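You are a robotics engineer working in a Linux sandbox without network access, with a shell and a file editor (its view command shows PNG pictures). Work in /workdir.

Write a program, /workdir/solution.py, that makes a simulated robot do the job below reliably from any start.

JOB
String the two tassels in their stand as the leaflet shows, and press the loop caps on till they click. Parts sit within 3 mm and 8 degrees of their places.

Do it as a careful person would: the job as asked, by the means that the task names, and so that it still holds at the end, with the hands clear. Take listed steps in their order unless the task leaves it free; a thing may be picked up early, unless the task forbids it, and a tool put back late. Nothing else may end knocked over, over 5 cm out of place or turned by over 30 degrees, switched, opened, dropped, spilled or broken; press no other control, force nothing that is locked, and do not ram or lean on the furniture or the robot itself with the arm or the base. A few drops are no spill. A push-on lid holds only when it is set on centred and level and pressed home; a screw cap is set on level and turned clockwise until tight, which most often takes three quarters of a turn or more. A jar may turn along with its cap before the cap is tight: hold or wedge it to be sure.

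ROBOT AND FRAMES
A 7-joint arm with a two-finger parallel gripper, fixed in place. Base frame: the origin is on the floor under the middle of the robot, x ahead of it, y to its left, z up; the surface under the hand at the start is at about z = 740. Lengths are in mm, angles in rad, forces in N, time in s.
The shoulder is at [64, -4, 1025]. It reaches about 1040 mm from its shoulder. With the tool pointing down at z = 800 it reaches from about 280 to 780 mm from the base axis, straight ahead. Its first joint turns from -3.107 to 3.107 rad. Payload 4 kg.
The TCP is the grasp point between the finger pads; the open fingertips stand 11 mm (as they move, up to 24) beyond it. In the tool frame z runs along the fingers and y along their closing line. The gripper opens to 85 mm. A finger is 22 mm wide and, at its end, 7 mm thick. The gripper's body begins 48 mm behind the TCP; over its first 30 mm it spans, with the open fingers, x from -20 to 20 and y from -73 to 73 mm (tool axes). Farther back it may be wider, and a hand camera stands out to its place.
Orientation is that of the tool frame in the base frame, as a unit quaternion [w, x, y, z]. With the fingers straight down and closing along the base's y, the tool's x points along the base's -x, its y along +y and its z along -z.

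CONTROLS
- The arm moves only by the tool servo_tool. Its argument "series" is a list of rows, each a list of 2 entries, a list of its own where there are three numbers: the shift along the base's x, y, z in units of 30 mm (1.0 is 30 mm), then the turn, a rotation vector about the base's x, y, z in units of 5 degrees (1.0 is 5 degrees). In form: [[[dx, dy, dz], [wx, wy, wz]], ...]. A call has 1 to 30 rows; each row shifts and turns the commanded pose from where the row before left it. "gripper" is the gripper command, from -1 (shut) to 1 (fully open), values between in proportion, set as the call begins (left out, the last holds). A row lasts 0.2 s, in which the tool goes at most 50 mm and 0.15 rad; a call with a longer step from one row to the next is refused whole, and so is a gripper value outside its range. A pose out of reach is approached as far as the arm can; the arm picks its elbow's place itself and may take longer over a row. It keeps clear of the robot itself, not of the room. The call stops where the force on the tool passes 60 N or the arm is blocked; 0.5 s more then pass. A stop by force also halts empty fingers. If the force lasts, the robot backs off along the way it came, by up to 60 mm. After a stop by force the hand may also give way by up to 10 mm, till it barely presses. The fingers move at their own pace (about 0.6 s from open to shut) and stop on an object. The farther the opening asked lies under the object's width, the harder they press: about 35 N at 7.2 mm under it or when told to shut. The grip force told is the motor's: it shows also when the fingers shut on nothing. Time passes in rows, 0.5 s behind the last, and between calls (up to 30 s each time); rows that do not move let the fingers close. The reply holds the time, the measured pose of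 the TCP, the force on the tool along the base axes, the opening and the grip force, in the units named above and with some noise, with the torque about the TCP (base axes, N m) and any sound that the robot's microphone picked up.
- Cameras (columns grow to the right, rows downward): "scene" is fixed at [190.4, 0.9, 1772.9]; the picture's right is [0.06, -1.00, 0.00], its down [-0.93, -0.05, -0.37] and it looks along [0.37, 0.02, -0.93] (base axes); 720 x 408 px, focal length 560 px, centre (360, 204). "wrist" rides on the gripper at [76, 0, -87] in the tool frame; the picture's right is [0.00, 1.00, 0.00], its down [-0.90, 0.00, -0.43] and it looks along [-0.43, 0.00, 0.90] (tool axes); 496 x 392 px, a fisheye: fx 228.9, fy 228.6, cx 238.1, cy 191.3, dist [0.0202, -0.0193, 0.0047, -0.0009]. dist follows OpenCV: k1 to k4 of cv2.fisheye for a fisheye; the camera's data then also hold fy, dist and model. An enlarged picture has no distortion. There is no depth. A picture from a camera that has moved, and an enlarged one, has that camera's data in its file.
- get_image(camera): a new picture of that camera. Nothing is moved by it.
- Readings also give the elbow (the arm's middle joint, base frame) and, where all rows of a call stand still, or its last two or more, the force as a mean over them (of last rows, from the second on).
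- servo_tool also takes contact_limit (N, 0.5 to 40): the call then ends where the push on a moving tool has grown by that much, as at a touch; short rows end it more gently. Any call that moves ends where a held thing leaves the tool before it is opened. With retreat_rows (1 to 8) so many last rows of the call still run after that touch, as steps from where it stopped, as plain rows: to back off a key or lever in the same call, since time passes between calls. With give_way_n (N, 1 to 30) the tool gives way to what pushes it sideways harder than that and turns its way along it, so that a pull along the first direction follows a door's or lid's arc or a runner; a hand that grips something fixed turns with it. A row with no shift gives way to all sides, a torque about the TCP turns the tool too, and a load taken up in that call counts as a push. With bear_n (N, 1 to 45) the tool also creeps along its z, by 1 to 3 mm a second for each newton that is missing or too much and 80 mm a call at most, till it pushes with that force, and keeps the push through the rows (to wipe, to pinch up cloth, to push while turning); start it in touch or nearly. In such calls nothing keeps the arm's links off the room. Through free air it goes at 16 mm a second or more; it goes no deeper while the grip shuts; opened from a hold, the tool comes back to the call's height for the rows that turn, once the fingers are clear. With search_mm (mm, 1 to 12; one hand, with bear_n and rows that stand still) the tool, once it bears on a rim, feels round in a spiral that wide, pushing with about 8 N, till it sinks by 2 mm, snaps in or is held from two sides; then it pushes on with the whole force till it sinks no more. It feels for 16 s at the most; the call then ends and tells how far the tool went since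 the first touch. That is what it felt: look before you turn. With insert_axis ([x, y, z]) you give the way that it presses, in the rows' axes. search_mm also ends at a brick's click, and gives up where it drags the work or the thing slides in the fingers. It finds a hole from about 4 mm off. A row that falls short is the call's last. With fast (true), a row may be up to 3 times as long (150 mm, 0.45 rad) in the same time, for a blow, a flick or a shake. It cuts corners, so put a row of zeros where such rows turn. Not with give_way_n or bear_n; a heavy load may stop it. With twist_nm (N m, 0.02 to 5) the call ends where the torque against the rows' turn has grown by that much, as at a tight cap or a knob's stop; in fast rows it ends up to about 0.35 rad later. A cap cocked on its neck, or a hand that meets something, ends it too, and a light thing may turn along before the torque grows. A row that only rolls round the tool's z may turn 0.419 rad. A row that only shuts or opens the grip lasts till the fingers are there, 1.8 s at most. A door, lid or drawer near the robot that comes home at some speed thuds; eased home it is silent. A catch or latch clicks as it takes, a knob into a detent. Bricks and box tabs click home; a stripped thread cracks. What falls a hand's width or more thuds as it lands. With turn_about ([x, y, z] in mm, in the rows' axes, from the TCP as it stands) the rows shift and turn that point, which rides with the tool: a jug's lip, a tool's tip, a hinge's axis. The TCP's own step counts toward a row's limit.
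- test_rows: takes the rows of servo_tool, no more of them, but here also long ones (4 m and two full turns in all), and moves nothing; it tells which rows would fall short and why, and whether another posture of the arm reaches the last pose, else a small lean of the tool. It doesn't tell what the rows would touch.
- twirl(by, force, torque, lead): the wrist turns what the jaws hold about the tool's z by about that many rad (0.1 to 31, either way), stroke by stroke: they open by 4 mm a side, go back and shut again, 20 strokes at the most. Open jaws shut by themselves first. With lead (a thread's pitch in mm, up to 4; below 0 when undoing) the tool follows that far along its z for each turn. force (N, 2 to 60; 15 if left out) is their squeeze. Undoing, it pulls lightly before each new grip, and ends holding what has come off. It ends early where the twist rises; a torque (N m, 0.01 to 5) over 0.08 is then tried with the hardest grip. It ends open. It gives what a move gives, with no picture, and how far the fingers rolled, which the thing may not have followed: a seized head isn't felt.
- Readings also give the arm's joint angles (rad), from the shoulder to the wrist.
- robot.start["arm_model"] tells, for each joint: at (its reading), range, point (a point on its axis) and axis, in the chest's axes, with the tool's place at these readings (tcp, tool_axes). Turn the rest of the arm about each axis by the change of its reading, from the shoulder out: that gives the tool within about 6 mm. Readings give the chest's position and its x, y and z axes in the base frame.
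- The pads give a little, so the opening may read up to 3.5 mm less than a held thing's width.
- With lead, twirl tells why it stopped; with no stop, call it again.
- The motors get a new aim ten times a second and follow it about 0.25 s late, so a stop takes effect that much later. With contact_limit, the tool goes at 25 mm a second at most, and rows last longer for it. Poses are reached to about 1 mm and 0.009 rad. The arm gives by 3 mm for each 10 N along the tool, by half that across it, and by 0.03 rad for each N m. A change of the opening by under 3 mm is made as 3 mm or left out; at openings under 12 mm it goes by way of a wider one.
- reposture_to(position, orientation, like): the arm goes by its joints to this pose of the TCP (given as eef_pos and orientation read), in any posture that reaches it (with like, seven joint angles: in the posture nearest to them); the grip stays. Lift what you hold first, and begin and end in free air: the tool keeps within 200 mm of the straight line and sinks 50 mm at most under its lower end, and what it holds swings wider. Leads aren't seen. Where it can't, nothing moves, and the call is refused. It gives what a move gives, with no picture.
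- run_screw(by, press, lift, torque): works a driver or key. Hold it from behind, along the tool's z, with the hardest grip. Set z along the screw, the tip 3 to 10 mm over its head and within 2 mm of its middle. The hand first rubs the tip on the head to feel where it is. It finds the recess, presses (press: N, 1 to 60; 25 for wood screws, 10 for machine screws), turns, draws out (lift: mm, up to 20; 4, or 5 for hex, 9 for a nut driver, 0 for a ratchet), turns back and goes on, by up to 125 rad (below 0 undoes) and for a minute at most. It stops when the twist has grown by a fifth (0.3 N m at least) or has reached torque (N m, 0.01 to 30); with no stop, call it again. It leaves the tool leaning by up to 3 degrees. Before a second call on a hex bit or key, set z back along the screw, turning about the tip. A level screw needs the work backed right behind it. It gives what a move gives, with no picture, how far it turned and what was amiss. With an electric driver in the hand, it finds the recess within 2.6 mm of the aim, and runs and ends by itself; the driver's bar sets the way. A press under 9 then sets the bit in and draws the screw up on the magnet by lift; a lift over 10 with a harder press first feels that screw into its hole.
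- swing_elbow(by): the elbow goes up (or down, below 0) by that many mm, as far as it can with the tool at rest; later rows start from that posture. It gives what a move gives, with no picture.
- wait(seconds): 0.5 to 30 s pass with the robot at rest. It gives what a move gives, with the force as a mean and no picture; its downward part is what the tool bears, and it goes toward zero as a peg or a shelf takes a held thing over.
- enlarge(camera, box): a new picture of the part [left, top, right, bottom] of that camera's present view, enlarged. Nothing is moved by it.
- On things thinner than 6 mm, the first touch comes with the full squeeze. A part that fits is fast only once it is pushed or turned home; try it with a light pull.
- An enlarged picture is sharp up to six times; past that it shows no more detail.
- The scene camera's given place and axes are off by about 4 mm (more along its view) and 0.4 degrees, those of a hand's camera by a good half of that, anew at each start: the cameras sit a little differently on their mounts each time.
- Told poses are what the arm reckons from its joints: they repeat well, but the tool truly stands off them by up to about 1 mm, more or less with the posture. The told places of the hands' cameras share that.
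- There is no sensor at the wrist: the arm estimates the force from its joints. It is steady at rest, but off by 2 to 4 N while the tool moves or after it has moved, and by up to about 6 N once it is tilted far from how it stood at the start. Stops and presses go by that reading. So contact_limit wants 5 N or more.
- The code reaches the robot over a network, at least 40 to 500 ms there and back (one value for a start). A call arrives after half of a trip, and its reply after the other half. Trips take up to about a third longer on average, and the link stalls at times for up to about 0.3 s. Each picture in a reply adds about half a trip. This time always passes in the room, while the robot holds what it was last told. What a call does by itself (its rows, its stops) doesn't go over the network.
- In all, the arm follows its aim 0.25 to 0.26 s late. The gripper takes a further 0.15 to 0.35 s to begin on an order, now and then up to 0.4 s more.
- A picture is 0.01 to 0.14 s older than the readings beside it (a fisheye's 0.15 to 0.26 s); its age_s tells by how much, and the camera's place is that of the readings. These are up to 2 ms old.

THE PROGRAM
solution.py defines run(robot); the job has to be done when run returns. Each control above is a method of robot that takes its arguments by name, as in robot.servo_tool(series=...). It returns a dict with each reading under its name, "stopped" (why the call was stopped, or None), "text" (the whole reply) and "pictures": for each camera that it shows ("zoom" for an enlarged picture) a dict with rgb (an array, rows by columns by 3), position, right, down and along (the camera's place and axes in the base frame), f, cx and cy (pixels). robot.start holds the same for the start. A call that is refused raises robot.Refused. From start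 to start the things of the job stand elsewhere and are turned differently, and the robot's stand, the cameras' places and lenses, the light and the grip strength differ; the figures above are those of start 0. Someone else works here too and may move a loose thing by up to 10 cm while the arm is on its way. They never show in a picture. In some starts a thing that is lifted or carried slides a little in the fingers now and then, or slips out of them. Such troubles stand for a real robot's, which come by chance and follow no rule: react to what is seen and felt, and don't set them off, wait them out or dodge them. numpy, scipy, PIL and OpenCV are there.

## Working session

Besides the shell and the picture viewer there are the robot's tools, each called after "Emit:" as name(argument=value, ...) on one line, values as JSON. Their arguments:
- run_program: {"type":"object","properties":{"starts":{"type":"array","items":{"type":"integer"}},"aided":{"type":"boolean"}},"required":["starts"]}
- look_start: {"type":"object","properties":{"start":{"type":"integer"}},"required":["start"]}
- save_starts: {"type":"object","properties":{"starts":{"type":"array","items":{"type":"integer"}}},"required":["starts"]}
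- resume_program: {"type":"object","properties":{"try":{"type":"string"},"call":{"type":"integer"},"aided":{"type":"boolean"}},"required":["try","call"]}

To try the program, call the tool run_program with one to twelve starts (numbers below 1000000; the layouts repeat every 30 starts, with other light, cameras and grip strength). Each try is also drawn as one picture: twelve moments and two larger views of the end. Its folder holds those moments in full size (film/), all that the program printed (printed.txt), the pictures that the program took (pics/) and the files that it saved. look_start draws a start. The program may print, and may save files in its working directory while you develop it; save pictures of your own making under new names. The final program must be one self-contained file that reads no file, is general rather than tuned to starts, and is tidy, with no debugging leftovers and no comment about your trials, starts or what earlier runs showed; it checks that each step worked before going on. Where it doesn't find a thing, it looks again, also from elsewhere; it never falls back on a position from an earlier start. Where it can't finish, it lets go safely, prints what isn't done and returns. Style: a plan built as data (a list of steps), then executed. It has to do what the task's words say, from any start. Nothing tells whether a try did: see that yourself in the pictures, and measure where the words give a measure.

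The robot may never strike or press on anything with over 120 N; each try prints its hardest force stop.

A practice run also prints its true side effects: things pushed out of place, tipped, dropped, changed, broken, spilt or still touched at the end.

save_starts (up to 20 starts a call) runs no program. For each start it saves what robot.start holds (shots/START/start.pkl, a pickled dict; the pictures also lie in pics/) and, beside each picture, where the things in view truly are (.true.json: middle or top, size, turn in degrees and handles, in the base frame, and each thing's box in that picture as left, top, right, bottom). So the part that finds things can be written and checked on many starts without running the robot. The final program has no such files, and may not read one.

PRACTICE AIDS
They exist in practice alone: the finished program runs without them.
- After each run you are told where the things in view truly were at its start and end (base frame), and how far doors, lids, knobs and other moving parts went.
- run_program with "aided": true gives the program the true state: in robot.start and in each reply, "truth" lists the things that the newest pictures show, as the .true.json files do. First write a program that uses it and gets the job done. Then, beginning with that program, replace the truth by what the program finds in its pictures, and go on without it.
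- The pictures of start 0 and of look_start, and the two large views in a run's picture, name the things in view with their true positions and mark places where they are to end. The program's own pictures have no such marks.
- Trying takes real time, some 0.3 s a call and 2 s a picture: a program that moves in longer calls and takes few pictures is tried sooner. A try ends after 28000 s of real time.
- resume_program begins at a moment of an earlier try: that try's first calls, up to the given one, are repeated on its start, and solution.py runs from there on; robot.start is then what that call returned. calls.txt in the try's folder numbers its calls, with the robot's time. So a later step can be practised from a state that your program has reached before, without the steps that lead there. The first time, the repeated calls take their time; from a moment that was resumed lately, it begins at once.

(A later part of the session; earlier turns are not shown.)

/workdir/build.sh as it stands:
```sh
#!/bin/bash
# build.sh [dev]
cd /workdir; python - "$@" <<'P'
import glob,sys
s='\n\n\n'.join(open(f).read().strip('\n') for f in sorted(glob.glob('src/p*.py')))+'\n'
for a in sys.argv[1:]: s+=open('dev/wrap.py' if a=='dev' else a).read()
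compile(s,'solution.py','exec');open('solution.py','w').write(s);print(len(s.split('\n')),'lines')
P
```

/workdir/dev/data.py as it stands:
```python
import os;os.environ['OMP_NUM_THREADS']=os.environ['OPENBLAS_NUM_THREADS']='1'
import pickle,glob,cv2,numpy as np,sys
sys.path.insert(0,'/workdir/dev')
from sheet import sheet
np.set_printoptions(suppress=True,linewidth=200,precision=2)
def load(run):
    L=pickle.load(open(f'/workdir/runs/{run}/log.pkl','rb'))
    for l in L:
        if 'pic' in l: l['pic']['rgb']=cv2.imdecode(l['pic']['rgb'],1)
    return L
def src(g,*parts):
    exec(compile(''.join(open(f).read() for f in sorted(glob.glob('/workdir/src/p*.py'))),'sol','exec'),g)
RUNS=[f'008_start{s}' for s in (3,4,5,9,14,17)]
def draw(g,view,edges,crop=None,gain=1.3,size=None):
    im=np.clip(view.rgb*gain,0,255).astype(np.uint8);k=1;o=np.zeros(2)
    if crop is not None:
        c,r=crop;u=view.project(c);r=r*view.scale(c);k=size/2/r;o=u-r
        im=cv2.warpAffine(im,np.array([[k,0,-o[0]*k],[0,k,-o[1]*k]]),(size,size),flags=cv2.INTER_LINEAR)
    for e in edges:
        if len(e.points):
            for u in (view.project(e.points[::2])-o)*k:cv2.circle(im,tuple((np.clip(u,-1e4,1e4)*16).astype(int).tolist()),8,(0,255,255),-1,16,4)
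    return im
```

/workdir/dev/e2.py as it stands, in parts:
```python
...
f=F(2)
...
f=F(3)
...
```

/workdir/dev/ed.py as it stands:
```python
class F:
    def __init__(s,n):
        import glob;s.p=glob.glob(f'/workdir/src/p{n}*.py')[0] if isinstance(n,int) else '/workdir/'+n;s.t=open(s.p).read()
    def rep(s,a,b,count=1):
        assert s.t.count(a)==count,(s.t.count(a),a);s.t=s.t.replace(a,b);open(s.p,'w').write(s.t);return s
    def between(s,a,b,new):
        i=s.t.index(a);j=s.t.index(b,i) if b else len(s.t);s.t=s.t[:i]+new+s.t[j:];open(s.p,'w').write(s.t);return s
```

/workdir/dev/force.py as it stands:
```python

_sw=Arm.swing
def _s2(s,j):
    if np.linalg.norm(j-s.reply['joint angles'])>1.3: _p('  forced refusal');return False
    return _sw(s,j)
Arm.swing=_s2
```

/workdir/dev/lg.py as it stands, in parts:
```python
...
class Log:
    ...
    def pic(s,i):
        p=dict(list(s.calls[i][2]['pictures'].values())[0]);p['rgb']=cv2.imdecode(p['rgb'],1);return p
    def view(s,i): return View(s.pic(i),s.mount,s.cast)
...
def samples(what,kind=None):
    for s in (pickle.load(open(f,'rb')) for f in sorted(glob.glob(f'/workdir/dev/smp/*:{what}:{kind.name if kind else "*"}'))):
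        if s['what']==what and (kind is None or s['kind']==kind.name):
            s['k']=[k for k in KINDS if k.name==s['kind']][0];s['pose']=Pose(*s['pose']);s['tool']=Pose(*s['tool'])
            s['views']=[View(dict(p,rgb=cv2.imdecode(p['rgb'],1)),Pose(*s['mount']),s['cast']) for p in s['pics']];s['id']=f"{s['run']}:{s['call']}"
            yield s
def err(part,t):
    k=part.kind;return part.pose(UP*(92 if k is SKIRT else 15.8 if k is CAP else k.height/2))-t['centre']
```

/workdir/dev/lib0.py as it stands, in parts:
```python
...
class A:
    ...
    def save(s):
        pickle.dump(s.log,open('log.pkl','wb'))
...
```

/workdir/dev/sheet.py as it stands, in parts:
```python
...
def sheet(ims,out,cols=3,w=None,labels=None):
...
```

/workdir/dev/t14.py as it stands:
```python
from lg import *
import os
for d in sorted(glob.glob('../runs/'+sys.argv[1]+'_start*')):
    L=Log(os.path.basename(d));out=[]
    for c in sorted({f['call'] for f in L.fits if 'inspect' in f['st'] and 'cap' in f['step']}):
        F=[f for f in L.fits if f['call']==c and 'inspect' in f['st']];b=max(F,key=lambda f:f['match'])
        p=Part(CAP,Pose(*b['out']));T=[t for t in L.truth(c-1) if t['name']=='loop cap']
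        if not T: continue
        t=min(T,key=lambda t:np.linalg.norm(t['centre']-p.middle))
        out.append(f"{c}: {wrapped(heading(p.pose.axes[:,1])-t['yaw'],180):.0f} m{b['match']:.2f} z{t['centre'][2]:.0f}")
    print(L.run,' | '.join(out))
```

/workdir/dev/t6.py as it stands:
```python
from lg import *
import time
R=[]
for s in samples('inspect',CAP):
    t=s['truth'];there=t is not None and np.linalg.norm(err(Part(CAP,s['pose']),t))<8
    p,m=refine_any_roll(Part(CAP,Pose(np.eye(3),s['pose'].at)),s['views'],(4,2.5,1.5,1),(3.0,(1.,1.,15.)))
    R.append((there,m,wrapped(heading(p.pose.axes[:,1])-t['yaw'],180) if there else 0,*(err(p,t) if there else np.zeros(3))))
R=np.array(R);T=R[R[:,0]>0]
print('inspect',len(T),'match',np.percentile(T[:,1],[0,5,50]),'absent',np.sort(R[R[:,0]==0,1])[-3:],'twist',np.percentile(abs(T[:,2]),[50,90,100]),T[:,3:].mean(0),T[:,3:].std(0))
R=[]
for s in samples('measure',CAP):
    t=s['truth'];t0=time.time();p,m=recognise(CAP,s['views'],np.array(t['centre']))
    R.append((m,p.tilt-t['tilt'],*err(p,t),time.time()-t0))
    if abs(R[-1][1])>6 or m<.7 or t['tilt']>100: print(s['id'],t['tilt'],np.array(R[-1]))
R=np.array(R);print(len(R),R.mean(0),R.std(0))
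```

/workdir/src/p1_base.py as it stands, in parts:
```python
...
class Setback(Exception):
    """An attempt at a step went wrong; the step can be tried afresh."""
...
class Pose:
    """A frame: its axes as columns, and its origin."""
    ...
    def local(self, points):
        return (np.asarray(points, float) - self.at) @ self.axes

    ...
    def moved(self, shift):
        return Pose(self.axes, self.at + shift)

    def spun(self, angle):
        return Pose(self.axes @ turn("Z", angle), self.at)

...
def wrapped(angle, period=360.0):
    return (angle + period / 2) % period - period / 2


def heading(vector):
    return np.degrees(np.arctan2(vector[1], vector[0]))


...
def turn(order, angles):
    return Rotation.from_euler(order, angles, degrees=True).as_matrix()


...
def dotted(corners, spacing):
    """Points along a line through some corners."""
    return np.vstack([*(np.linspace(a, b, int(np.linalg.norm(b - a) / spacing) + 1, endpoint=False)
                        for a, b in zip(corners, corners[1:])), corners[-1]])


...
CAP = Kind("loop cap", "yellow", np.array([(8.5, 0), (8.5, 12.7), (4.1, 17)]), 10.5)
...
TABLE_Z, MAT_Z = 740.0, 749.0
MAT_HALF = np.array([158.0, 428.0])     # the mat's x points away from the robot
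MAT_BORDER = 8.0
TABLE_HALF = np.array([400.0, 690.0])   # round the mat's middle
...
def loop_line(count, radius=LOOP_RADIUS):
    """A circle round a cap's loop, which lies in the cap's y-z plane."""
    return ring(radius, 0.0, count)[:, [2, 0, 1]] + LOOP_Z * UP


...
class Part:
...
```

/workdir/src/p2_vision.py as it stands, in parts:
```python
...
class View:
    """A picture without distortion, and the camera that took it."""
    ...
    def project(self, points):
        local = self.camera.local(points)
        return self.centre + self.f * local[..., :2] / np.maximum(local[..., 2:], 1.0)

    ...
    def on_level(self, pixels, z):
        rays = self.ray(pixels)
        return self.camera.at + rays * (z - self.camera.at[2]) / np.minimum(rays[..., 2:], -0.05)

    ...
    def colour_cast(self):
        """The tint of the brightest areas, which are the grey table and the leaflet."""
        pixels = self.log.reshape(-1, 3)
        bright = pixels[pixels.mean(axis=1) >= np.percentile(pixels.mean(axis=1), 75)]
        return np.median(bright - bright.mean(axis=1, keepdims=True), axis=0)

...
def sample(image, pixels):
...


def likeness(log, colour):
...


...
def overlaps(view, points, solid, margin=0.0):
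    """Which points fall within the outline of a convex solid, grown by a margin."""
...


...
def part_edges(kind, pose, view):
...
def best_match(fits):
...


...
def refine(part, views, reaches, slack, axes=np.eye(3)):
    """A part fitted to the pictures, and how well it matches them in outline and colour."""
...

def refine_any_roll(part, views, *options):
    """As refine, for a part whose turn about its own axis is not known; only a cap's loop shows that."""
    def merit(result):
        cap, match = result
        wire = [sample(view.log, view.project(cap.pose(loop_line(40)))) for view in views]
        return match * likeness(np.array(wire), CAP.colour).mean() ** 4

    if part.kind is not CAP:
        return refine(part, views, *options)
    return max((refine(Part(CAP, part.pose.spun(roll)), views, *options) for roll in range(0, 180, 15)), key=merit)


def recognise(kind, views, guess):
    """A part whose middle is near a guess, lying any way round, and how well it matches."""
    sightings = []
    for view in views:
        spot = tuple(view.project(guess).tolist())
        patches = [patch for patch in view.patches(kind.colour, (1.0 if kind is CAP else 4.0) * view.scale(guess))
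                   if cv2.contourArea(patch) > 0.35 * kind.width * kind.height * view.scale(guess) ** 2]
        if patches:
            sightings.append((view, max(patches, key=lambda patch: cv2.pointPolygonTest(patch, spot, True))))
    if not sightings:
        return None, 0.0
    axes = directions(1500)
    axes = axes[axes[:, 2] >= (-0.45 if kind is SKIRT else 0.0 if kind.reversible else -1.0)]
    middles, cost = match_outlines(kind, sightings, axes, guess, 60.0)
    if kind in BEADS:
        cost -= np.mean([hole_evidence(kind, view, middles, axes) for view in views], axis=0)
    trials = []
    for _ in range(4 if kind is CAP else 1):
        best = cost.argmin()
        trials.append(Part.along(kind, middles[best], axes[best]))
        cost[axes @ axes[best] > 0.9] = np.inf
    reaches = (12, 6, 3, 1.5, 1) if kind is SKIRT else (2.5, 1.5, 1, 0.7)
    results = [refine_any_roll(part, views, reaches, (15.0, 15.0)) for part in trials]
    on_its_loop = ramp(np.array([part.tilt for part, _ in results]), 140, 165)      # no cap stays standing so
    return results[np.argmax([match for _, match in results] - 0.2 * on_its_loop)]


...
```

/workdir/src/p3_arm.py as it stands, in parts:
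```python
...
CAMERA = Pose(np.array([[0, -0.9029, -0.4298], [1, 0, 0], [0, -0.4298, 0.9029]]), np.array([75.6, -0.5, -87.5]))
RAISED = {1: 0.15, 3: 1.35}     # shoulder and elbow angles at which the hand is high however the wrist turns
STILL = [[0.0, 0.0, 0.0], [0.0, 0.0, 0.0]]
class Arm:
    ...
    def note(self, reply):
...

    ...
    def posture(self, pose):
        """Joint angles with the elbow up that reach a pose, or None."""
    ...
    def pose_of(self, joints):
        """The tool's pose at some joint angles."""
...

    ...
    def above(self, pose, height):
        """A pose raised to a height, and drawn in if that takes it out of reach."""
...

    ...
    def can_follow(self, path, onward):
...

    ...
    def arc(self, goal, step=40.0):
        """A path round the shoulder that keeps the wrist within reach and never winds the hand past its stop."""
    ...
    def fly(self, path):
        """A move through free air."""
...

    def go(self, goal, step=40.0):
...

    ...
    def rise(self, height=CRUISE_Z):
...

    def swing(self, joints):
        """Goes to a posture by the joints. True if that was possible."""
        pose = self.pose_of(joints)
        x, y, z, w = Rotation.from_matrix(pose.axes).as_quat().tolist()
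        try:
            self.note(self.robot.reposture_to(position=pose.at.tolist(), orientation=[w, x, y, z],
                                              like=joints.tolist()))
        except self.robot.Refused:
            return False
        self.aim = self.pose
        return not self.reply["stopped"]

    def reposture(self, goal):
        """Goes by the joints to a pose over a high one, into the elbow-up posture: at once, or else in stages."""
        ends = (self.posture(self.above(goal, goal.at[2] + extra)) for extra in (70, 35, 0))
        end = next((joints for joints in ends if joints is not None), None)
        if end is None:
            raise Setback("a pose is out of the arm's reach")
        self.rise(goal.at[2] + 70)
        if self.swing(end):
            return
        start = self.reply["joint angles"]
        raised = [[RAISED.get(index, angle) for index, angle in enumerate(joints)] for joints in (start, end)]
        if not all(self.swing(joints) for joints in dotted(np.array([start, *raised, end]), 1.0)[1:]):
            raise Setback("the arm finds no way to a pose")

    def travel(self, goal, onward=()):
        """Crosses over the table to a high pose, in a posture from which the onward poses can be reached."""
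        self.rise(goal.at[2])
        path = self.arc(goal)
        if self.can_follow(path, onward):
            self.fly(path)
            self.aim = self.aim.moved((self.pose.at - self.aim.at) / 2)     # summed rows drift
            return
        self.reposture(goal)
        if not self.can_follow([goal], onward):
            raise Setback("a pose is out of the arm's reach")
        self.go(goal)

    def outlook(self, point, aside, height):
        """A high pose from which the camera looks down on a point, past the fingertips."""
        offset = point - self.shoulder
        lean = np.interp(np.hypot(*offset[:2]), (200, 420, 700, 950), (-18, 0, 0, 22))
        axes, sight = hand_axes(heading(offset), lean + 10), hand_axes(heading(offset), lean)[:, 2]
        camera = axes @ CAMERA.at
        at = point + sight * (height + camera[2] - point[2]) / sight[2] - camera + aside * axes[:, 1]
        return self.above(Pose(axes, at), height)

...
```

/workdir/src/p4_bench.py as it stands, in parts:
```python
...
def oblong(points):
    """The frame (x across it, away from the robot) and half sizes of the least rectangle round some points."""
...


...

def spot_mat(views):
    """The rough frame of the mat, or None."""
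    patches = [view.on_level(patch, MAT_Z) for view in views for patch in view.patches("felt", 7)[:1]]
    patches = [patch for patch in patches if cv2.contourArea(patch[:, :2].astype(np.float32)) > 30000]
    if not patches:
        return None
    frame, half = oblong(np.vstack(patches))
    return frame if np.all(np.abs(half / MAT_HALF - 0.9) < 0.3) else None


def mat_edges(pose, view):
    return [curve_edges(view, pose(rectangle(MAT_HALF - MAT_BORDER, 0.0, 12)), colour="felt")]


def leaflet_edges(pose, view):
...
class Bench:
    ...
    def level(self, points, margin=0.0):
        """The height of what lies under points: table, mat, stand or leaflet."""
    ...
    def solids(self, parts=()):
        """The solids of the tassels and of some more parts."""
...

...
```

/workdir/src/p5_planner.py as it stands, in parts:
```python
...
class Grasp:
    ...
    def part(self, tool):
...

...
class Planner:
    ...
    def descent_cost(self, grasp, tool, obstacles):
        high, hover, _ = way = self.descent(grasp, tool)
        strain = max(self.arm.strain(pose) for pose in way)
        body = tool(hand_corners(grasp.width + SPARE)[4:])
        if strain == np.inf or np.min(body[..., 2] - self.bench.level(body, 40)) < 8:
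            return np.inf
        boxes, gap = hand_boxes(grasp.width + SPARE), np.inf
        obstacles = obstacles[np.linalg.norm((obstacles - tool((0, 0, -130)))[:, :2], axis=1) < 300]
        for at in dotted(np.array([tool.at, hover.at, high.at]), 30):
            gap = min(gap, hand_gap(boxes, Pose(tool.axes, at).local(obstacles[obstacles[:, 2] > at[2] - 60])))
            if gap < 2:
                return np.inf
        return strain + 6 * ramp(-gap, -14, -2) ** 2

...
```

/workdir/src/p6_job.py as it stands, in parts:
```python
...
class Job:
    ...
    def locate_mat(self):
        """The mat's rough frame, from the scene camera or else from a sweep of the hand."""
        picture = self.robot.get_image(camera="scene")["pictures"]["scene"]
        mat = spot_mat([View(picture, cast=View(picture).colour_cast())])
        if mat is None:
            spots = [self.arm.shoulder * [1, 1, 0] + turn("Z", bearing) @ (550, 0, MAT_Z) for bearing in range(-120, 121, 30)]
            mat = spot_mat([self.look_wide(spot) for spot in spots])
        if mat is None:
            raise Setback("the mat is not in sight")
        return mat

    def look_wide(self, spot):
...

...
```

Emit:
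run_program(starts=[32,34,35,36], aided=true)

```text
start 32: the program ran to its end; ended at 688 s after 576 calls; force stops 0; side effects: none; picture: runs/015_start32/film.png
truly, at the start (base frame, mm): tassel skirt middle [669.0, 359.0, 841.0], turned 146.0 degrees; ruff middle [563.0, 519.0, 755.0], turned 109.0 degrees; bell mould middle [681.0, 259.0, 763.0], turned -152.0 degrees; collar middle [504.0, 374.0, 753.0], turned -51.0 degrees; ball mould middle [695.0, 536.0, 762.0], turned -57.0 degrees; disc bead middle [398.0, 313.0, 744.0], turned -49.0 degrees; small bead middle [392.0, 360.0, 748.0], turned -132.0 degrees; tassel skirt middle [652.0, -2.0, 841.0], turned -136.0 degrees; ruff middle [470.0, -69.0, 755.0], turned 153.0 degrees; bell mould middle [686.0, 86.0, 763.0], turned -71.0 degrees; collar middle [458.0, 8.0, 753.0], turned 179.0 degrees; ball mould middle [404.0, -16.0, 753.0], turned -96.0 degrees; disc bead middle [621.0, -74.0, 753.0], turned 150.0 degrees; small bead middle [555.0, 7.0, 757.0], turned -73.0 degrees; loop cap middle [559.0, 597.0, 757.0], turned -106.0 degrees; loop cap middle [566.0, -39.0, 757.0], turned -112.0 degrees
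truly, at the end (base frame, mm): tassel skirt middle [524.0, 248.0, 861.0], turned -172.0 degrees; ruff middle [524.0, 248.0, 847.0], turned 89.0 degrees; bell mould middle [524.0, 249.0, 868.0], turned 147.0 degrees; collar middle [524.0, 118.0, 887.0], turned -15.0 degrees; ball mould middle [695.0, 536.0, 762.0], turned -57.0 degrees; disc bead middle [398.0, 313.0, 744.0], turned -49.0 degrees; small bead middle [392.0, 360.0, 748.0], turned -132.0 degrees; tassel skirt middle [524.0, 119.0, 861.0], turned -70.0 degrees; ruff middle [524.0, 120.0, 847.0], turned -177.0 degrees; bell mould middle [524.0, 118.0, 868.0], turned -61.0 degrees; collar middle [523.0, 248.0, 887.0], turned 160.0 degrees; ball mould middle [404.0, -16.0, 753.0], turned -96.0 degrees; disc bead middle [621.0, -74.0, 753.0], turned 150.0 degrees; small bead middle [555.0, 7.0, 757.0], turned -73.0 degrees; loop cap middle [559.0, 597.0, 757.0], turned -106.0 degrees; loop cap middle [566.0, -39.0, 757.0], turned -112.0 degrees
string the right ruff: the ruff is no longer where it was
string the left collar: a move was cut short (stopped in row 10: the held thing left the tool; the commanded pose is now the measured one)
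string the right collar: the arm finds no way to a pose
string the right collar: the arm finds no way to a pose
string the right collar: the arm finds no way to a pose
string the right collar: the arm finds no way to a pose
string the right collar: the arm finds no way to a pose
string the right collar: the arm finds no way to a pose
string the right collar: the arm finds no way to a pose
string the right collar: the arm finds no way to a pose
string the right collar: the arm finds no way to a pose
string the right collar: the arm finds no way to a pose
Not done: string the right collar; string the left ball mould; string the right ball mould; string the left disc bead; string the right disc bead; string the left small bead; string the right small bead; set the left loop cap on; press the left loop cap on; set the right loop cap on; press the right loop cap on

start 34: the program ran to its end; ended at 1281 s after 1074 calls; force stops 0; side effects: none; picture: runs/015_start34/film.png
truly, at the start (base frame, mm): tassel skirt middle [490.0, 384.0, 841.0], turned -69.0 degrees; ruff middle [655.0, 350.0, 755.0], turned 117.0 degrees; bell mould middle [561.0, 520.0, 763.0], turned -121.0 degrees; collar middle [375.0, 394.0, 744.0], turned -139.0 degrees; ball mould middle [677.0, 444.0, 762.0], turned -15.0 degrees; disc bead middle [399.0, 341.0, 744.0], turned 56.0 degrees; small bead middle [507.0, 604.0, 757.0], turned 159.0 degrees; tassel skirt middle [630.0, -94.0, 841.0], turned -81.0 degrees; ruff middle [560.0, -234.0, 755.0], turned 54.0 degrees; bell mould middle [720.0, -120.0, 763.0], turned -29.0 degrees; collar middle [704.0, 53.0, 753.0], turned -97.0 degrees; ball mould middle [384.0, -17.0, 755.0], turned -141.0 degrees; disc bead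 middle [463.0, -124.0, 753.0], turned -173.0 degrees; small bead middle [694.0, -28.0, 757.0], turned 47.0 degrees; loop cap middle [500.0, 462.0, 757.0], turned 164.0 degrees; loop cap middle [682.0, 108.0, 757.0], turned 21.0 degrees
truly, at the end (base frame, mm): tassel skirt middle [523.0, 249.0, 861.0], turned -42.0 degrees; ruff middle [523.0, 248.0, 847.0], turned 51.0 degrees; bell mould middle [523.0, 248.0, 868.0], turned -143.0 degrees; collar middle [523.0, 248.0, 887.0], turned -177.0 degrees; ball mould middle [523.0, 248.0, 905.0], turned -41.0 degrees; disc bead middle [523.0, 249.0, 923.0], turned 17.0 degrees; small bead middle [523.0, 118.0, 936.0], turned 120.0 degrees; tassel skirt middle [523.0, 118.0, 861.0], turned -10.0 degrees; ruff middle [523.0, 118.0, 847.0], turned 74.0 degrees; bell mould middle [523.0, 119.0, 868.0], turned -16.0 degrees; collar middle [523.0, 118.0, 887.0], turned -90.0 degrees; ball mould middle [523.0, 118.0, 905.0], turned -39.0 degrees; disc bead middle [523.0, 118.0, 923.0], turned -161.0 degrees; small bead middle [522.0, 249.0, 936.0], turned 55.0 degrees; loop cap middle [523.0, 118.0, 961.0], turned 90.0 degrees; loop cap middle [523.0, 249.0, 961.0], turned 90.0 degrees
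string the right disc bead: the disc bead has turned in the fingers
press the left loop cap on: the cap is not seen sitting as the leaflet shows
press the right loop cap on: the cap is not seen sitting as the leaflet shows
press the right loop cap on: the cap is not seen sitting as the leaflet shows
Both tassels are strung, and both caps have clicked.

start 35: the program ran to its end; ended at 1291 s after 1026 calls; force stops 0; side effects: none; picture: runs/015_start35/film.png
truly, at the start (base frame, mm): tassel skirt middle [930.0, -85.0, 841.0], turned -108.0 degrees; ruff middle [605.0, 117.0, 746.0], turned -104.0 degrees; bell mould middle [718.0, -213.0, 763.0], turned 103.0 degrees; collar middle [810.0, -273.0, 753.0], turned -135.0 degrees; ball mould middle [702.0, -305.0, 762.0], turned -93.0 degrees; disc bead middle [740.0, -139.0, 753.0], turned 119.0 degrees; small bead middle [604.0, -103.0, 757.0], turned 47.0 degrees; tassel skirt middle [344.0, -593.0, 841.0], turned -165.0 degrees; ruff middle [284.0, -341.0, 746.0], turned -50.0 degrees; bell mould middle [320.0, -445.0, 763.0], turned 166.0 degrees; collar middle [362.0, -279.0, 744.0], turned -145.0 degrees; ball mould middle [393.0, -345.0, 762.0], turned -22.0 degrees; disc bead middle [561.0, -413.0, 753.0], turned -57.0 degrees; small bead middle [513.0, -573.0, 757.0], turned 4.0 degrees; loop cap middle [637.0, -41.0, 748.0], turned -73.0 degrees; loop cap middle [628.0, -448.0, 757.0], turned -2.0 degrees
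truly, at the end (base frame, mm): tassel skirt middle [617.0, -195.0, 861.0], turned -93.0 degrees; ruff middle [616.0, -195.0, 847.0], turned -139.0 degrees; bell mould middle [617.0, -195.0, 868.0], turned 104.0 degrees; collar middle [617.0, -196.0, 887.0], turned -128.0 degrees; ball mould middle [616.0, -195.0, 905.0], turned -147.0 degrees; disc bead middle [617.0, -194.0, 923.0], turned -175.0 degrees; small bead middle [617.0, -194.0, 936.0], turned 57.0 degrees; tassel skirt middle [526.0, -286.0, 861.0], turned -172.0 degrees; ruff middle [525.0, -286.0, 847.0], turned -73.0 degrees; bell mould middle [525.0, -287.0, 868.0], turned -167.0 degrees; collar middle [526.0, -286.0, 887.0], turned -172.0 degrees; ball mould middle [525.0, -285.0, 905.0], turned -6.0 degrees; disc bead middle [525.0, -286.0, 923.0], turned -141.0 degrees; small bead middle [525.0, -286.0, 936.0], turned 29.0 degrees; loop cap middle [617.0, -195.0, 961.0], turned 45.0 degrees; loop cap middle [526.0, -286.0, 961.0], turned 45.0 degrees
find the stand and the parts: the arm finds no way to a pose
Both tassels are strung, and both caps have clicked.

start 36: the program ran to its end; ended at 1211 s after 974 calls; force stops 0; side effects: none; picture: runs/015_start36/film.png
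truly, at the start (base frame, mm): tassel skirt middle [652.0, 288.0, 841.0], turned 51.0 degrees; ruff middle [380.0, -294.0, 746.0], turned -76.0 degrees; bell mould middle [572.0, 196.0, 763.0], turned 3.0 degrees; collar middle [654.0, 31.0, 753.0], turned 26.0 degrees; ball mould middle [693.0, -157.0, 762.0], turned -157.0 degrees; disc bead middle [455.0, 75.0, 753.0], turned 156.0 degrees; small bead middle [622.0, 207.0, 757.0], turned 13.0 degrees; tassel skirt middle [707.0, -452.0, 841.0], turned 36.0 degrees; ruff middle [501.0, -470.0, 755.0], turned -45.0 degrees; bell mould middle [551.0, -345.0, 763.0], turned 51.0 degrees; collar middle [679.0, -327.0, 753.0], turned -156.0 degrees; ball mould middle [621.0, -270.0, 762.0], turned -30.0 degrees; disc bead middle [584.0, -492.0, 753.0], turned -118.0 degrees; small bead middle [418.0, -356.0, 748.0], turned 86.0 degrees; loop cap middle [584.0, 56.0, 757.0], turned -4.0 degrees; loop cap middle [715.0, -213.0, 757.0], turned -122.0 degrees
truly, at the end (base frame, mm): tassel skirt middle [525.0, -51.0, 861.0], turned -28.0 degrees; ruff middle [525.0, -51.0, 847.0], turned -75.0 degrees; bell mould middle [525.0, -51.0, 868.0], turned -44.0 degrees; collar middle [525.0, -52.0, 887.0], turned 18.0 degrees; ball mould middle [525.0, -52.0, 905.0], turned -138.0 degrees; disc bead middle [525.0, -52.0, 923.0], turned 130.0 degrees; small bead middle [524.0, -51.0, 936.0], turned -14.0 degrees; tassel skirt middle [523.0, -181.0, 861.0], turned 103.0 degrees; ruff middle [523.0, -181.0, 847.0], turned -16.0 degrees; bell mould middle [524.0, -181.0, 868.0], turned 61.0 degrees; collar middle [524.0, -182.0, 887.0], turned -89.0 degrees; ball mould middle [523.0, -181.0, 905.0], turned -100.0 degrees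; disc bead middle [524.0, -181.0, 923.0], turned -97.0 degrees; small bead middle [522.0, -181.0, 936.0], turned 113.0 degrees; loop cap middle [525.0, -51.0, 961.0], turned 90.0 degrees; loop cap middle [523.0, -181.0, 961.0], turned 90.0 degrees
string the left disc bead: the disc bead has left the fingers
Both tassels are strung, and both caps have clicked.
```

```bash
cd /workdir && grep -n -B12 -A8 -m1 'finds no way' runs/015_start32/trace.txt | cut -c1-250; head -12 runs/015_start35/trace.txt | cut -c1-250; cd dev; cat > t21.py <<'E'
from lg import *
for run in('015_start32','015_start35','015_start34','015_start36'):
    L=Log(run);n=0
    for i,c in enumerate(L.calls):
        if c[0]=='reposture_to':
            prev=[d[2] for d in L.calls[:i] if isinstance(d[2],dict) and 'joint angles' in d[2]][-1]
            if isinstance(c[2],str) or abs(np.array(c[1]['like'])-c[2]['joint angles']).max()>.1:
                n+=1
                if n<5: print(run,i,np.array(prev['joint angles']),np.array(c[1]['like']),c[2] if isinstance(c[2],str) else (np.array(c[2]['joint angles']),c[2]['stopped']))
E
timeout 300 python t21.py; timeout 300 python t14.py 015;  grep -A12 'STEP press' ../runs/015_start34/trace.txt | grep inspect
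```

```text
121-469 STEP string the right collar t 574.3 8
122-483   measure [-118.2  144.7    4.5] tilt 0 err [ 1.3 -0.5  0.5] tilt 0 yaw -91.0 m 1.0
123-483   grasp phi 38.0 spot [-9.   0.  -2.5] hand [-62.5  38.   -0. ] t 0.5 m 0.0
124-494   pick open 28.7 shift [-0.1  1.2 -0. ] m 1.0
125-494   low_way n 43 z [819, 849, 930, 984, 1002, 1002, 1002, 1002, 1002] t 0.1 m 0.0
126-505   look_at_held slid [0.6 0.2 0.2] turned [-0.1 -0.1 -0.1] err [ 0.3 -0.3 -0.2] tilt 1 yaw -14.0 m 0.99
127-505   locate_stem [ -0.  -64.9 202.6] m 1.0
128-510   line_up [-0.  -0.2 73.2] hand [17.5 38.1  0.2] j [ 2.5 -0.2  2.3  2.2  0.3  0.2 -0.2] F [4.0, -1.0, -1.0] m 1.0
129-511   lower [-0.6 -0.1 60.1] F [3.1, -1.4, -0.9] m 0.0
130-512   lower [-0.6 -0.5  1.5] F [3.6, -0.7, -0.4] m 0.0
131-519   forced refusal
132-520 REFUSED reposture_to it found no way there; nothing moved
133:520   FAIL inspect the arm finds no way to a pose []
134-525   forced refusal
135-526 REFUSED reposture_to it found no way there; nothing moved
136-526   FAIL inspect the arm finds no way to a pose []
137-531   forced refusal
138-532 REFUSED reposture_to it found no way there; nothing moved
139-532   FAIL inspect the arm finds no way to a pose []
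140-537   forced refusal
141-538 REFUSED reposture_to it found no way there; nothing moved
0 STEP find the stand and the parts t 0.0 
39 REFUSED reposture_to it found no way there; nothing moved
40 REFUSED reposture_to it found no way there; nothing moved
51   calibrate (array([0.9, 0.1, 5.7]), array([-0.4, -0.3,  0.7], dtype=float32)) m 1.0
82 STEP stand a skirt in the left socket t 91.1 17
91   measure [ 60.9 363.   35. ] tilt 0 err [-1. -1. -0.] tilt 0 yaw -108.0 m 0.94
91   grasp phi 56.0 spot [ 0. -0. -8.] hand [-5.6 56.   0. ] t 0.1 m 0.0
107   pick open 43.7 shift [ 0.7 -0.4 -0. ] m 0.92
107   low_way n 23 z [858, 858, 858, 885, 903] t 0.1 m 0.0
117   look_at_held slid [-0.1  0.2  0. ] turned [-0.   0.4  0. ] err [-0.3 -0.6 -0.5] tilt 0 yaw -93.0 m 0.91
117   locate_socket [ 0.7 64.  37.2] m 0.64
123   line_up [ 0.  -0.4 21.2] hand [ 9.7 55.6 -0. ] j [-1.1  0.9 -0.7  2.1  0.8 -0.4  0.2] F [-1.2, 2.6, -0.5] m 0.94
015_start32 138 [ 1.3   0.21  1.14  1.62  2.93 -1.25 -3.03] [ 1.3   0.15  1.14  1.35  2.93 -1.25 -3.03] (array([ 1.48,  0.31,  1.59,  1.35,  2.65, -1.34, -2.81]), None)
015_start32 519 [ 2.65 -0.21  2.13  1.62  0.23  1.25 -0.29] [ 2.65  0.15  2.13  1.35  0.23  1.25 -0.29] it found no way there; nothing moved
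015_start32 525 [ 2.66 -0.2   2.15  1.62  0.23  1.25 -0.29] [ 2.66  0.15  2.15  1.35  0.23  1.25 -0.29] it found no way there; nothing moved
015_start32 531 [ 2.66 -0.2   2.15  1.62  0.22  1.25 -0.29] [ 2.66  0.15  2.15  1.35  0.22  1.25 -0.29] it found no way there; nothing moved
015_start35 38 [ 1.55  0.43 -0.94  1.14  0.41  1.56 -0.29] [ 2.09  0.3   0.    1.17 -0.    1.5   0.  ] it found no way there; nothing moved
015_start35 39 [ 1.55  0.43 -0.94  1.14  0.41  1.56 -0.29] [ 1.55  0.15 -0.94  1.35  0.41  1.56 -0.29] it found no way there; nothing moved
015_start34 28 [ 0.54 -0.09  0.86  1.57  0.07  1.57 -0.08] [-0.4  -0.03  0.    1.54 -0.    1.57  0.  ] (array([-0.21, -0.04,  0.18,  1.55,  0.01,  1.57, -0.01]), None)
015_start34 149 [ 1.26  0.2   1.09  1.62  2.94 -1.26 -3.04] [ 1.26  0.15  1.09  1.35  2.94 -1.26 -3.04] (array([ 1.47,  0.33,  1.59,  1.35,  2.63, -1.35, -2.8 ]), None)
015_start36 422 [ 2.5  -0.12  2.45  1.65  0.11  1.23 -0.18] [ 2.5   0.15  2.45  1.35  0.11  1.23 -0.18] (array([ 2.36,  0.17,  2.36,  1.35,  0.05,  1.23, -0.14]), None)
015_start36 736 [ 2.25 -0.16  2.14  1.66  0.17  1.23 -0.26] [ 2.25  0.15  2.14  1.35  0.17  1.23 -0.26] (array([ 2.15,  0.18,  2.09,  1.35,  0.11,  1.22, -0.21]), None)
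015_start32 
015_start34 850: 0 m0.82 z962 | 857: 1 m0.84 z962 | 897: -73 m0.81 z961 | 906: -65 m0.82 z961 | 926: -0 m0.81 z961 | 973: 1 m0.93 z962 | 980: 0 m0.95 z962 | 1010: -69 m0.82 z961 | 1019: 1 m0.84 z961 | 1039: -74 m0.82 z961 | 1048: -1 m0.84 z961 | 1073: -0 m0.85 z961
015_start35 888: 0 m0.85 z962 | 895: 1 m0.82 z962 | 927: -0 m0.80 z961 | 985: -0 m0.84 z962 | 992: 0 m0.85 z962 | 1025: -1 m0.81 z961
015_start36 845: 1 m0.85 z962 | 852: 0 m0.86 z962 | 889: -1 m0.88 z961 | 937: 1 m0.89 z962 | 944: 0 m0.93 z962 | 973: -1 m0.83 z961
857   inspect ok [-0.5 -0.1 -0.4] tilt 0.5 twist -8.9 err [-0.2  0.4 -0.3] tilt 0 yaw 18.0 m 0.84
897   inspect ok [ 0.2 -0.7 -1.7] tilt 0.2 twist 0.6 err [-0.6  0.9 -0.6] tilt 0 yaw 90.0 m 0.81
906   inspect ok [ 0.1 -0.9 -1.4] tilt 0.4 twist -0.6 err [-0.7  0.6 -0.3] tilt 0 yaw 90.0 m 0.82
926   inspect ok [-0.7 -0.2 -1.4] tilt 0.4 twist -0.2 err [-0.5  0.3 -0.3] tilt 0 yaw 90.0 m 0.81
980   inspect ok [ 0.1 -0.2 -0.6] tilt 0.7 twist -8.6 err [ 0.6  0.3 -0.5] tilt 0 yaw 106.0 m 0.95
1010   inspect ok [-0.5 -0.6 -1.4] tilt 0.3 twist 1.6 err [-0.1 -0.  -0.3] tilt 0 yaw 90.0 m 0.82
1019   inspect ok [-0.5 -0.5 -1. ] tilt 0.3 twist 1.0 err [-0.1  0.   0.1] tilt 0 yaw 90.0 m 0.84
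1039   inspect ok [-0.4 -0.5 -1. ] tilt 0.2 twist 0.8 err [0.1 0.  0.1] tilt 0 yaw 90.0 m 0.82
1048   inspect ok [-0.6 -0.6 -1.1] tilt 0.3 twist -0.8 err [-0.2 -0.1 -0. ] tilt 0 yaw 90.0 m 0.84
```

```bash
cd /workdir/dev && cat > t15.py <<'E'
from lg import *
import os
ims=[];lab=[]
for run,cs in(('015_start34',(897,906,1010)),):
    L=Log(run)
    for c in cs:
        F=[f for f in L.fits if f['call']==c and 'inspect' in f['st']];b=max(F,key=lambda f:f['match'])
        p=Part(CAP,Pose(*b['out']));V=[L.view(i) for i in b['views']]
        print(run,c,[(round(float(f['match']),2),round(float(np.mean([likeness(sample(v.log,v.project(Pose(*f['out'])(loop_line(40)))),'yellow').mean() for v in V])),2)) for f in F])
        for v in V:
            ims.append(draw(0,v,part_edges(CAP,p.pose,v),(p.middle,20),size=300));lab.append(f'{run} {c}')
            ims.append(draw(0,v,part_edges(CAP,Pose(*F[0]['out']),v),(p.middle,20),size=300));lab.append(f'{run} {c}')
sheet(ims,'../a.png',4,1200,lab)
L=Log('015_start35');from PIL import Image
I=[i for i,c in enumerate(L.calls) if c[0]=='get_image'];Image.fromarray(np.hstack([L.pic(i)['rgb'] for i in I])).save('../b.png')
E
timeout 500 python t15.py
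```

```text
015_start34 897 [(0.8, 1.0), (0.79, 1.0), (0.78, 0.97), (0.77, 0.73), (0.76, 0.75), (0.74, 0.76), (0.78, 0.83), (0.81, 0.94), (0.8, 1.0), (0.77, 0.85), (0.76, 0.8), (0.8, 1.0)]
015_start34 906 [(0.82, 1.0), (0.82, 1.0), (0.76, 0.94), (0.76, 0.73), (0.77, 0.76), (0.75, 0.77), (0.75, 0.84), (0.81, 0.89), (0.82, 1.0), (0.75, 0.81), (0.78, 0.83), (0.82, 1.0)]
015_start34 1010 [(0.8, 1.0), (0.8, 1.0), (0.75, 0.87), (0.76, 0.73), (0.78, 0.76), (0.76, 0.85), (0.79, 1.0), (0.81, 1.0), (0.82, 0.96), (0.79, 0.8), (0.74, 0.78), (0.8, 1.0)]
```

View /workdir/a.png

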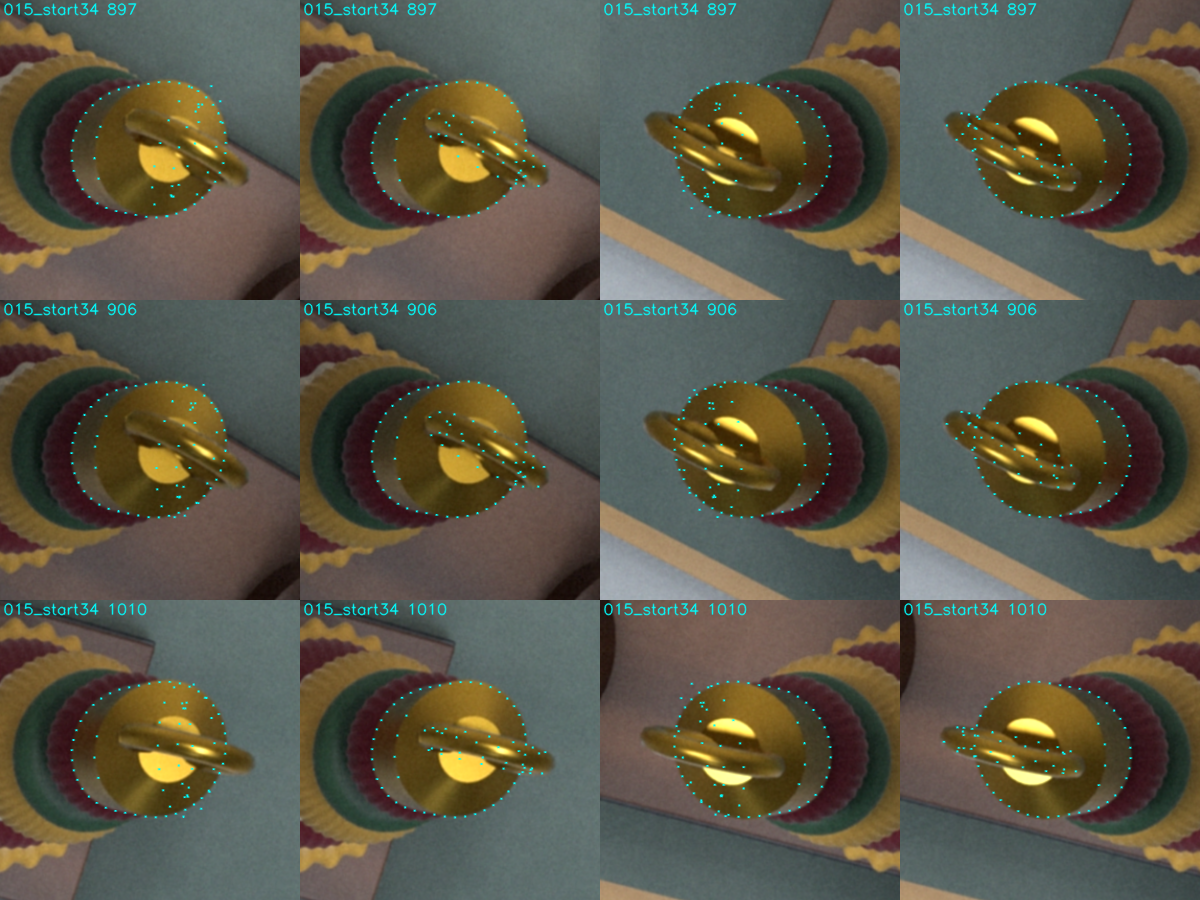

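View /workdir/b.png

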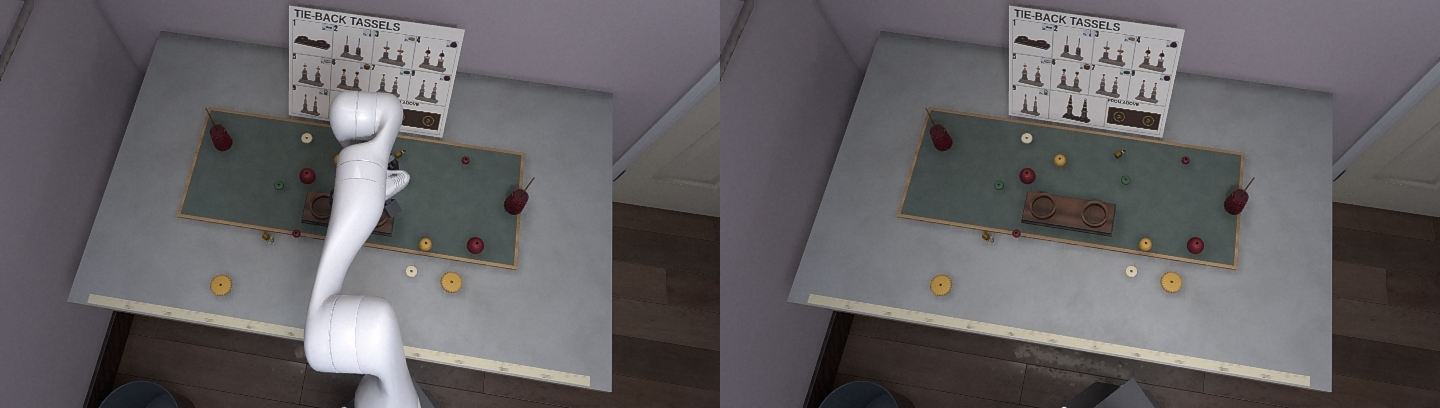

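```bash
cd /workdir/dev && cat > e3.py <<'E'
from ed import *
f=F(2)
f.between('def refine_any_roll','def recognise','''def loop_evidence(cap, view):
    """How much of a cap's loop shows beside its body, less how much fails to."""
    wire = cap.pose(loop_line(40))
    shown = likeness(sample(view.log, view.project(wire)), CAP.colour)
    return np.mean((3 * shown - 2) * ~overlaps(view, wire, cap.solids[0], 0.5))


def refine_any_roll(part, views, *options):
    """As refine, for a part whose turn about its own axis is not known; only a cap's loop shows that."""
    if part.kind is not CAP:
        return refine(part, views, *options)
    results = [refine(Part(CAP, part.pose.spun(roll)), views, *options) for roll in range(0, 180, 15)]
    merits = [match + 0.5 * np.mean([loop_evidence(cap, view) for view in views]) for cap, match in results]
    return refine(results[np.argmax(merits)][0], views, options[0][-2:], *options[1:])


''')
f=F(3)
f.rep('RAISED = {1: 0.15, 3: 1.35}    ','RAISED = {1: 0.0, 3: 1.5}      ')
f.between('    def swing(self','    def travel','''    def swing(self, joints):
        """Goes to a posture by the joints. False if the robot finds no way there."""
        pose = self.pose_of(joints)
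        x, y, z, w = Rotation.from_matrix(pose.axes).as_quat().tolist()
        try:
            self.note(self.robot.reposture_to(position=pose.at.tolist(), orientation=[w, x, y, z],
                                              like=joints.tolist()))
        except self.robot.Refused:
            return False
        self.aim = self.pose
        if self.reply["stopped"]:
            raise Setback(f"a move was cut short ({self.reply['stopped']})")
        return True

    def reposture(self, goal):
        """Goes by the joints to a pose over a high one, into the elbow-up posture: at once, or else in stages."""
        ends = (self.posture(self.above(goal, goal.at[2] + extra)) for extra in (70, 35, 0))
        end = next((joints for joints in ends if joints is not None), None)
        self.rise(goal.at[2] + 70)
        if end is None or self.swing(end):
            return
        start = self.reply["joint angles"]
        raised = [[RAISED.get(index, angle) for index, angle in enumerate(joints)] for joints in (start, end)]
        for joints in dotted(np.array([start, *raised, end]), 1.0)[1:]:
            self.swing(joints)

''')
f.between('    def travel','    def outlook','''    def travel(self, goal, onward=()):
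        """Crosses over the table to a high pose, in a posture from which the onward poses can be reached."""
        self.rise(goal.at[2])
        if not self.can_follow(self.arc(goal), onward):
            self.reposture(goal)
            if not self.can_follow(self.arc(goal), onward):
                raise Setback("the arm finds no way to a pose")
        self.fly(self.arc(goal))
        self.aim = self.aim.moved((self.pose.at - self.aim.at) / 2)     # summed rows drift

''')
f.rep('''            self.reposture(goal)
            self.go(goal)
''','''            self.reposture(goal)
            self.travel(goal)
''')
f=F(4)
f.between('def spot_mat','def mat_edges','''def spot_mat(views):
    """The rough frame of the mat, or None. The arm may cut it into several patches."""
    trials = []
    for count in (1, 2, 3):
        patches = [view.on_level(patch, MAT_Z) for view in views for patch in view.patches("felt", 7)[:count]]
        patches = [patch for patch in patches if cv2.contourArea(patch[:, :2].astype(np.float32)) > 30000 / count]
        if patches:
            frame, half = oblong(np.vstack(patches))
            trials.append((frame, 1 - np.abs(half / (MAT_HALF - MAT_BORDER) - 1).max()))
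    frame, match = best_match(trials or [(None, 0.0)])
    return frame if match > 0.65 else None


''')
f=F(5)
f.rep('''        if strain == np.inf or np.min(body[..., 2] - self.bench.level(body, 40)) < 8:
''','''        x, y, _ = self.bench.mat.local(body).T
        by_a_wall = x.max() > TABLE_HALF[0] or np.abs(y).max() > TABLE_HALF[1]
        if strain == np.inf or by_a_wall or np.min(body[..., 2] - self.bench.level(body, 40)) < 8:
''')
f=F(6)
f.between('        mat = spot_mat([View(picture','        if mat is None:\n            raise','''        scene = View(picture, cast=View(picture).colour_cast())
        mat = spot_mat([scene])
        if mat is None:
            spots = [turn("Z", heading(scene.camera.z) + aside) @ (600, 0, MAT_Z) for aside in (-36, -12, 12, 36)]
            mat = spot_mat([self.look_wide(spot) for spot in spots])
''')
E
python e3.py; cd ..; ./build.sh dev; cd dev; timeout 400 python mk.py; cat > t18.py <<'E'
from lg import *
R=[]
for s in samples('inspect',CAP):
    t=s['truth'];there=t is not None and np.linalg.norm(err(Part(CAP,s['pose']),t))<8
    if not there: continue
    V=s['views'];o=((4,2.5,2,1.5,1,1),(3.0,(1.,1.,15.)))
    res=[refine(Part(CAP,s['pose'].spun(r)),V,*o) for r in range(0,180,15)]
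    e=np.array([abs(wrapped(heading(p.pose.axes[:,1])-t['yaw'],180)) for p,m in res]);M=np.array([m+.5*np.mean([loop_evidence(p,v) for v in V]) for p,m in res])
    q,m=refine(res[M.argmax()][0],V,(1,1),o[1])
    R.append((M[e<10].max()-M[e>15].max(),e[M.argmax()],abs(wrapped(heading(q.pose.axes[:,1])-t['yaw'],180)),m))
print(len(R));print(np.percentile(R,[0,1,5,50,95,99,100],axis=0))
E
cat > t22.py <<'E'
from lg import *
import os
S=[(f,pickle.load(open(f,'rb'))) for f in sorted(glob.glob('../shots/*/start.pkl'))]+[('35',Log('015_start35').start)]
for f,s in S:
    p=s['pictures']['scene'];v=View(p,cast=View(p).colour_cast());m=spot_mat([v])
    print(f.split('/')[-2:][0],m and (m.at[:2].round(),round(heading(m.axes[:,0])),round(heading(m.at)-heading(v.camera.z))),end=' | ')
E
(timeout 500 python t18.py & timeout 300 python t22.py; timeout 400 python t6.py | grep -v 012_start13;  wait)
```

```text
1740 lines
0 (array([610., -13.]), 0, -4) | 1 (array([651., -61.]), 0, 17) | 10 (array([ 611., -118.]), 0, 8) | 11 (array([ 608., -106.]), 0, -16) | 12 (array([611.,  89.]), 0, 34) | 13 (array([615.,  72.]), 0, -67) | 14 (array([ 280., -569.]), -90, 43) | 15 (array([610., 132.]), 0, 39) | 16 (array([659.,  90.]), 0, 61) | 17 (array([ 648., -154.]), 0, -2) | 18 (array([618.,  87.]), 0, 26) | 19 (array([609.,  78.]), 0, 52) | 2 (array([612., 185.]), 0, 10) | 3 (array([656.,  -4.]), 0, -73) | 4 (array([602., 171.]), 0, 36) | 5 (array([ 635., -296.]), -45, 30) | 6 (array([ 597., -117.]), 0, 7) | 7 (array([ 405., -501.]), -45, 3) | 8 (array([611.,  -8.]), 0, -57) | 9 (array([600., -23.]), 1, -42) | 35 (array([ 635., -295.]), -45, 11) | 187
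[[0.08 0.   0.   0.76]
 [0.09 0.02 0.   0.77]
 [0.11 0.05 0.02 0.8 ]
 [0.21 0.63 0.64 0.84]
 [0.31 1.65 1.52 0.92]
 [0.32 2.   1.97 0.93]
 [0.34 5.82 2.7  0.95]]
inspect 187 match [0.76 0.8  0.85] absent [0.07 0.07 0.07] twist [0.62 1.38 2.94] [-0.17 -0.07 -0.17] [0.53 0.5  0.5 ]
012_start6:764 90 [ 0.93 -7.61  0.54 -1.12 -0.5   1.21]
012_start7:921 108 [ 0.97  0.86 -0.42 -0.94  0.01  1.21]
78 [ 0.94  0.01 -0.16  0.18  0.56  1.21] [0.05 1.71 0.86 0.91 0.95 0.06]
```

```bash
cd /workdir/dev && cat > e4.py <<'E'
from ed import *
f=F(2)
f.rep('def refine_any_roll(part, views, *options):','def refine_any_roll(part, views, reaches, slack):')
f.rep('return refine(part, views, *options)','return refine(part, views, reaches, slack)')
f.rep('part.pose.spun(roll)), views, *options)','part.pose.spun(roll)), views, reaches, slack)')
f.rep('options[0][-2:], *options[1:])','reaches[-2:], slack)')
f=F(6)
f.rep('''            spots = [turn("Z", heading(scene.camera.z) + aside) @ (600, 0, MAT_Z) for aside in (-36, -12, 12, 36)]
''','''            bearing = heading(scene.on_level(scene.centre, MAT_Z))
            spots = [turn("Z", bearing + aside) @ (600, 0, MAT_Z) for aside in (-36, -12, 12, 36)]
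''')
E
python e4.py; sed -i 's/heading(v.camera.z)/heading(v.on_level(v.centre,MAT_Z))/' t22.py; cat >> force.py <<'E'
_sm=spot_mat
def spot_mat(views): return _sm(views) if len(views)>1 else None
E
cd ..; ./build.sh dev; cd dev; timeout 100 python t22.py; cd ..; ./build.sh dev dev/force.py
```

```text
1741 lines
0 (array([610., -13.]), 0, -3) | 1 (array([651., -61.]), 0, -7) | 10 (array([ 611., -118.]), 0, -5) | 11 (array([ 608., -106.]), 0, 10) | 12 (array([611.,  89.]), 0, -6) | 13 (array([615.,  72.]), 0, -15) | 14 (array([ 280., -569.]), -90, -8) | 15 (array([610., 132.]), 0, -2) | 16 (array([659.,  90.]), 0, 4) | 17 (array([ 648., -154.]), 0, 0) | 18 (array([618.,  87.]), 0, -7) | 19 (array([609.,  78.]), 0, 0) | 2 (array([612., 185.]), 0, -3) | 3 (array([656.,  -4.]), 0, -2) | 4 (array([602., 171.]), 0, -7) | 5 (array([ 635., -296.]), -45, 1) | 6 (array([ 597., -117.]), 0, 0) | 7 (array([ 405., -501.]), -45, -7) | 8 (array([611.,  -8.]), 0, -1) | 9 (array([600., -23.]), 1, -7) | 35 (array([ 635., -295.]), -45, 0) | 1749 lines
```

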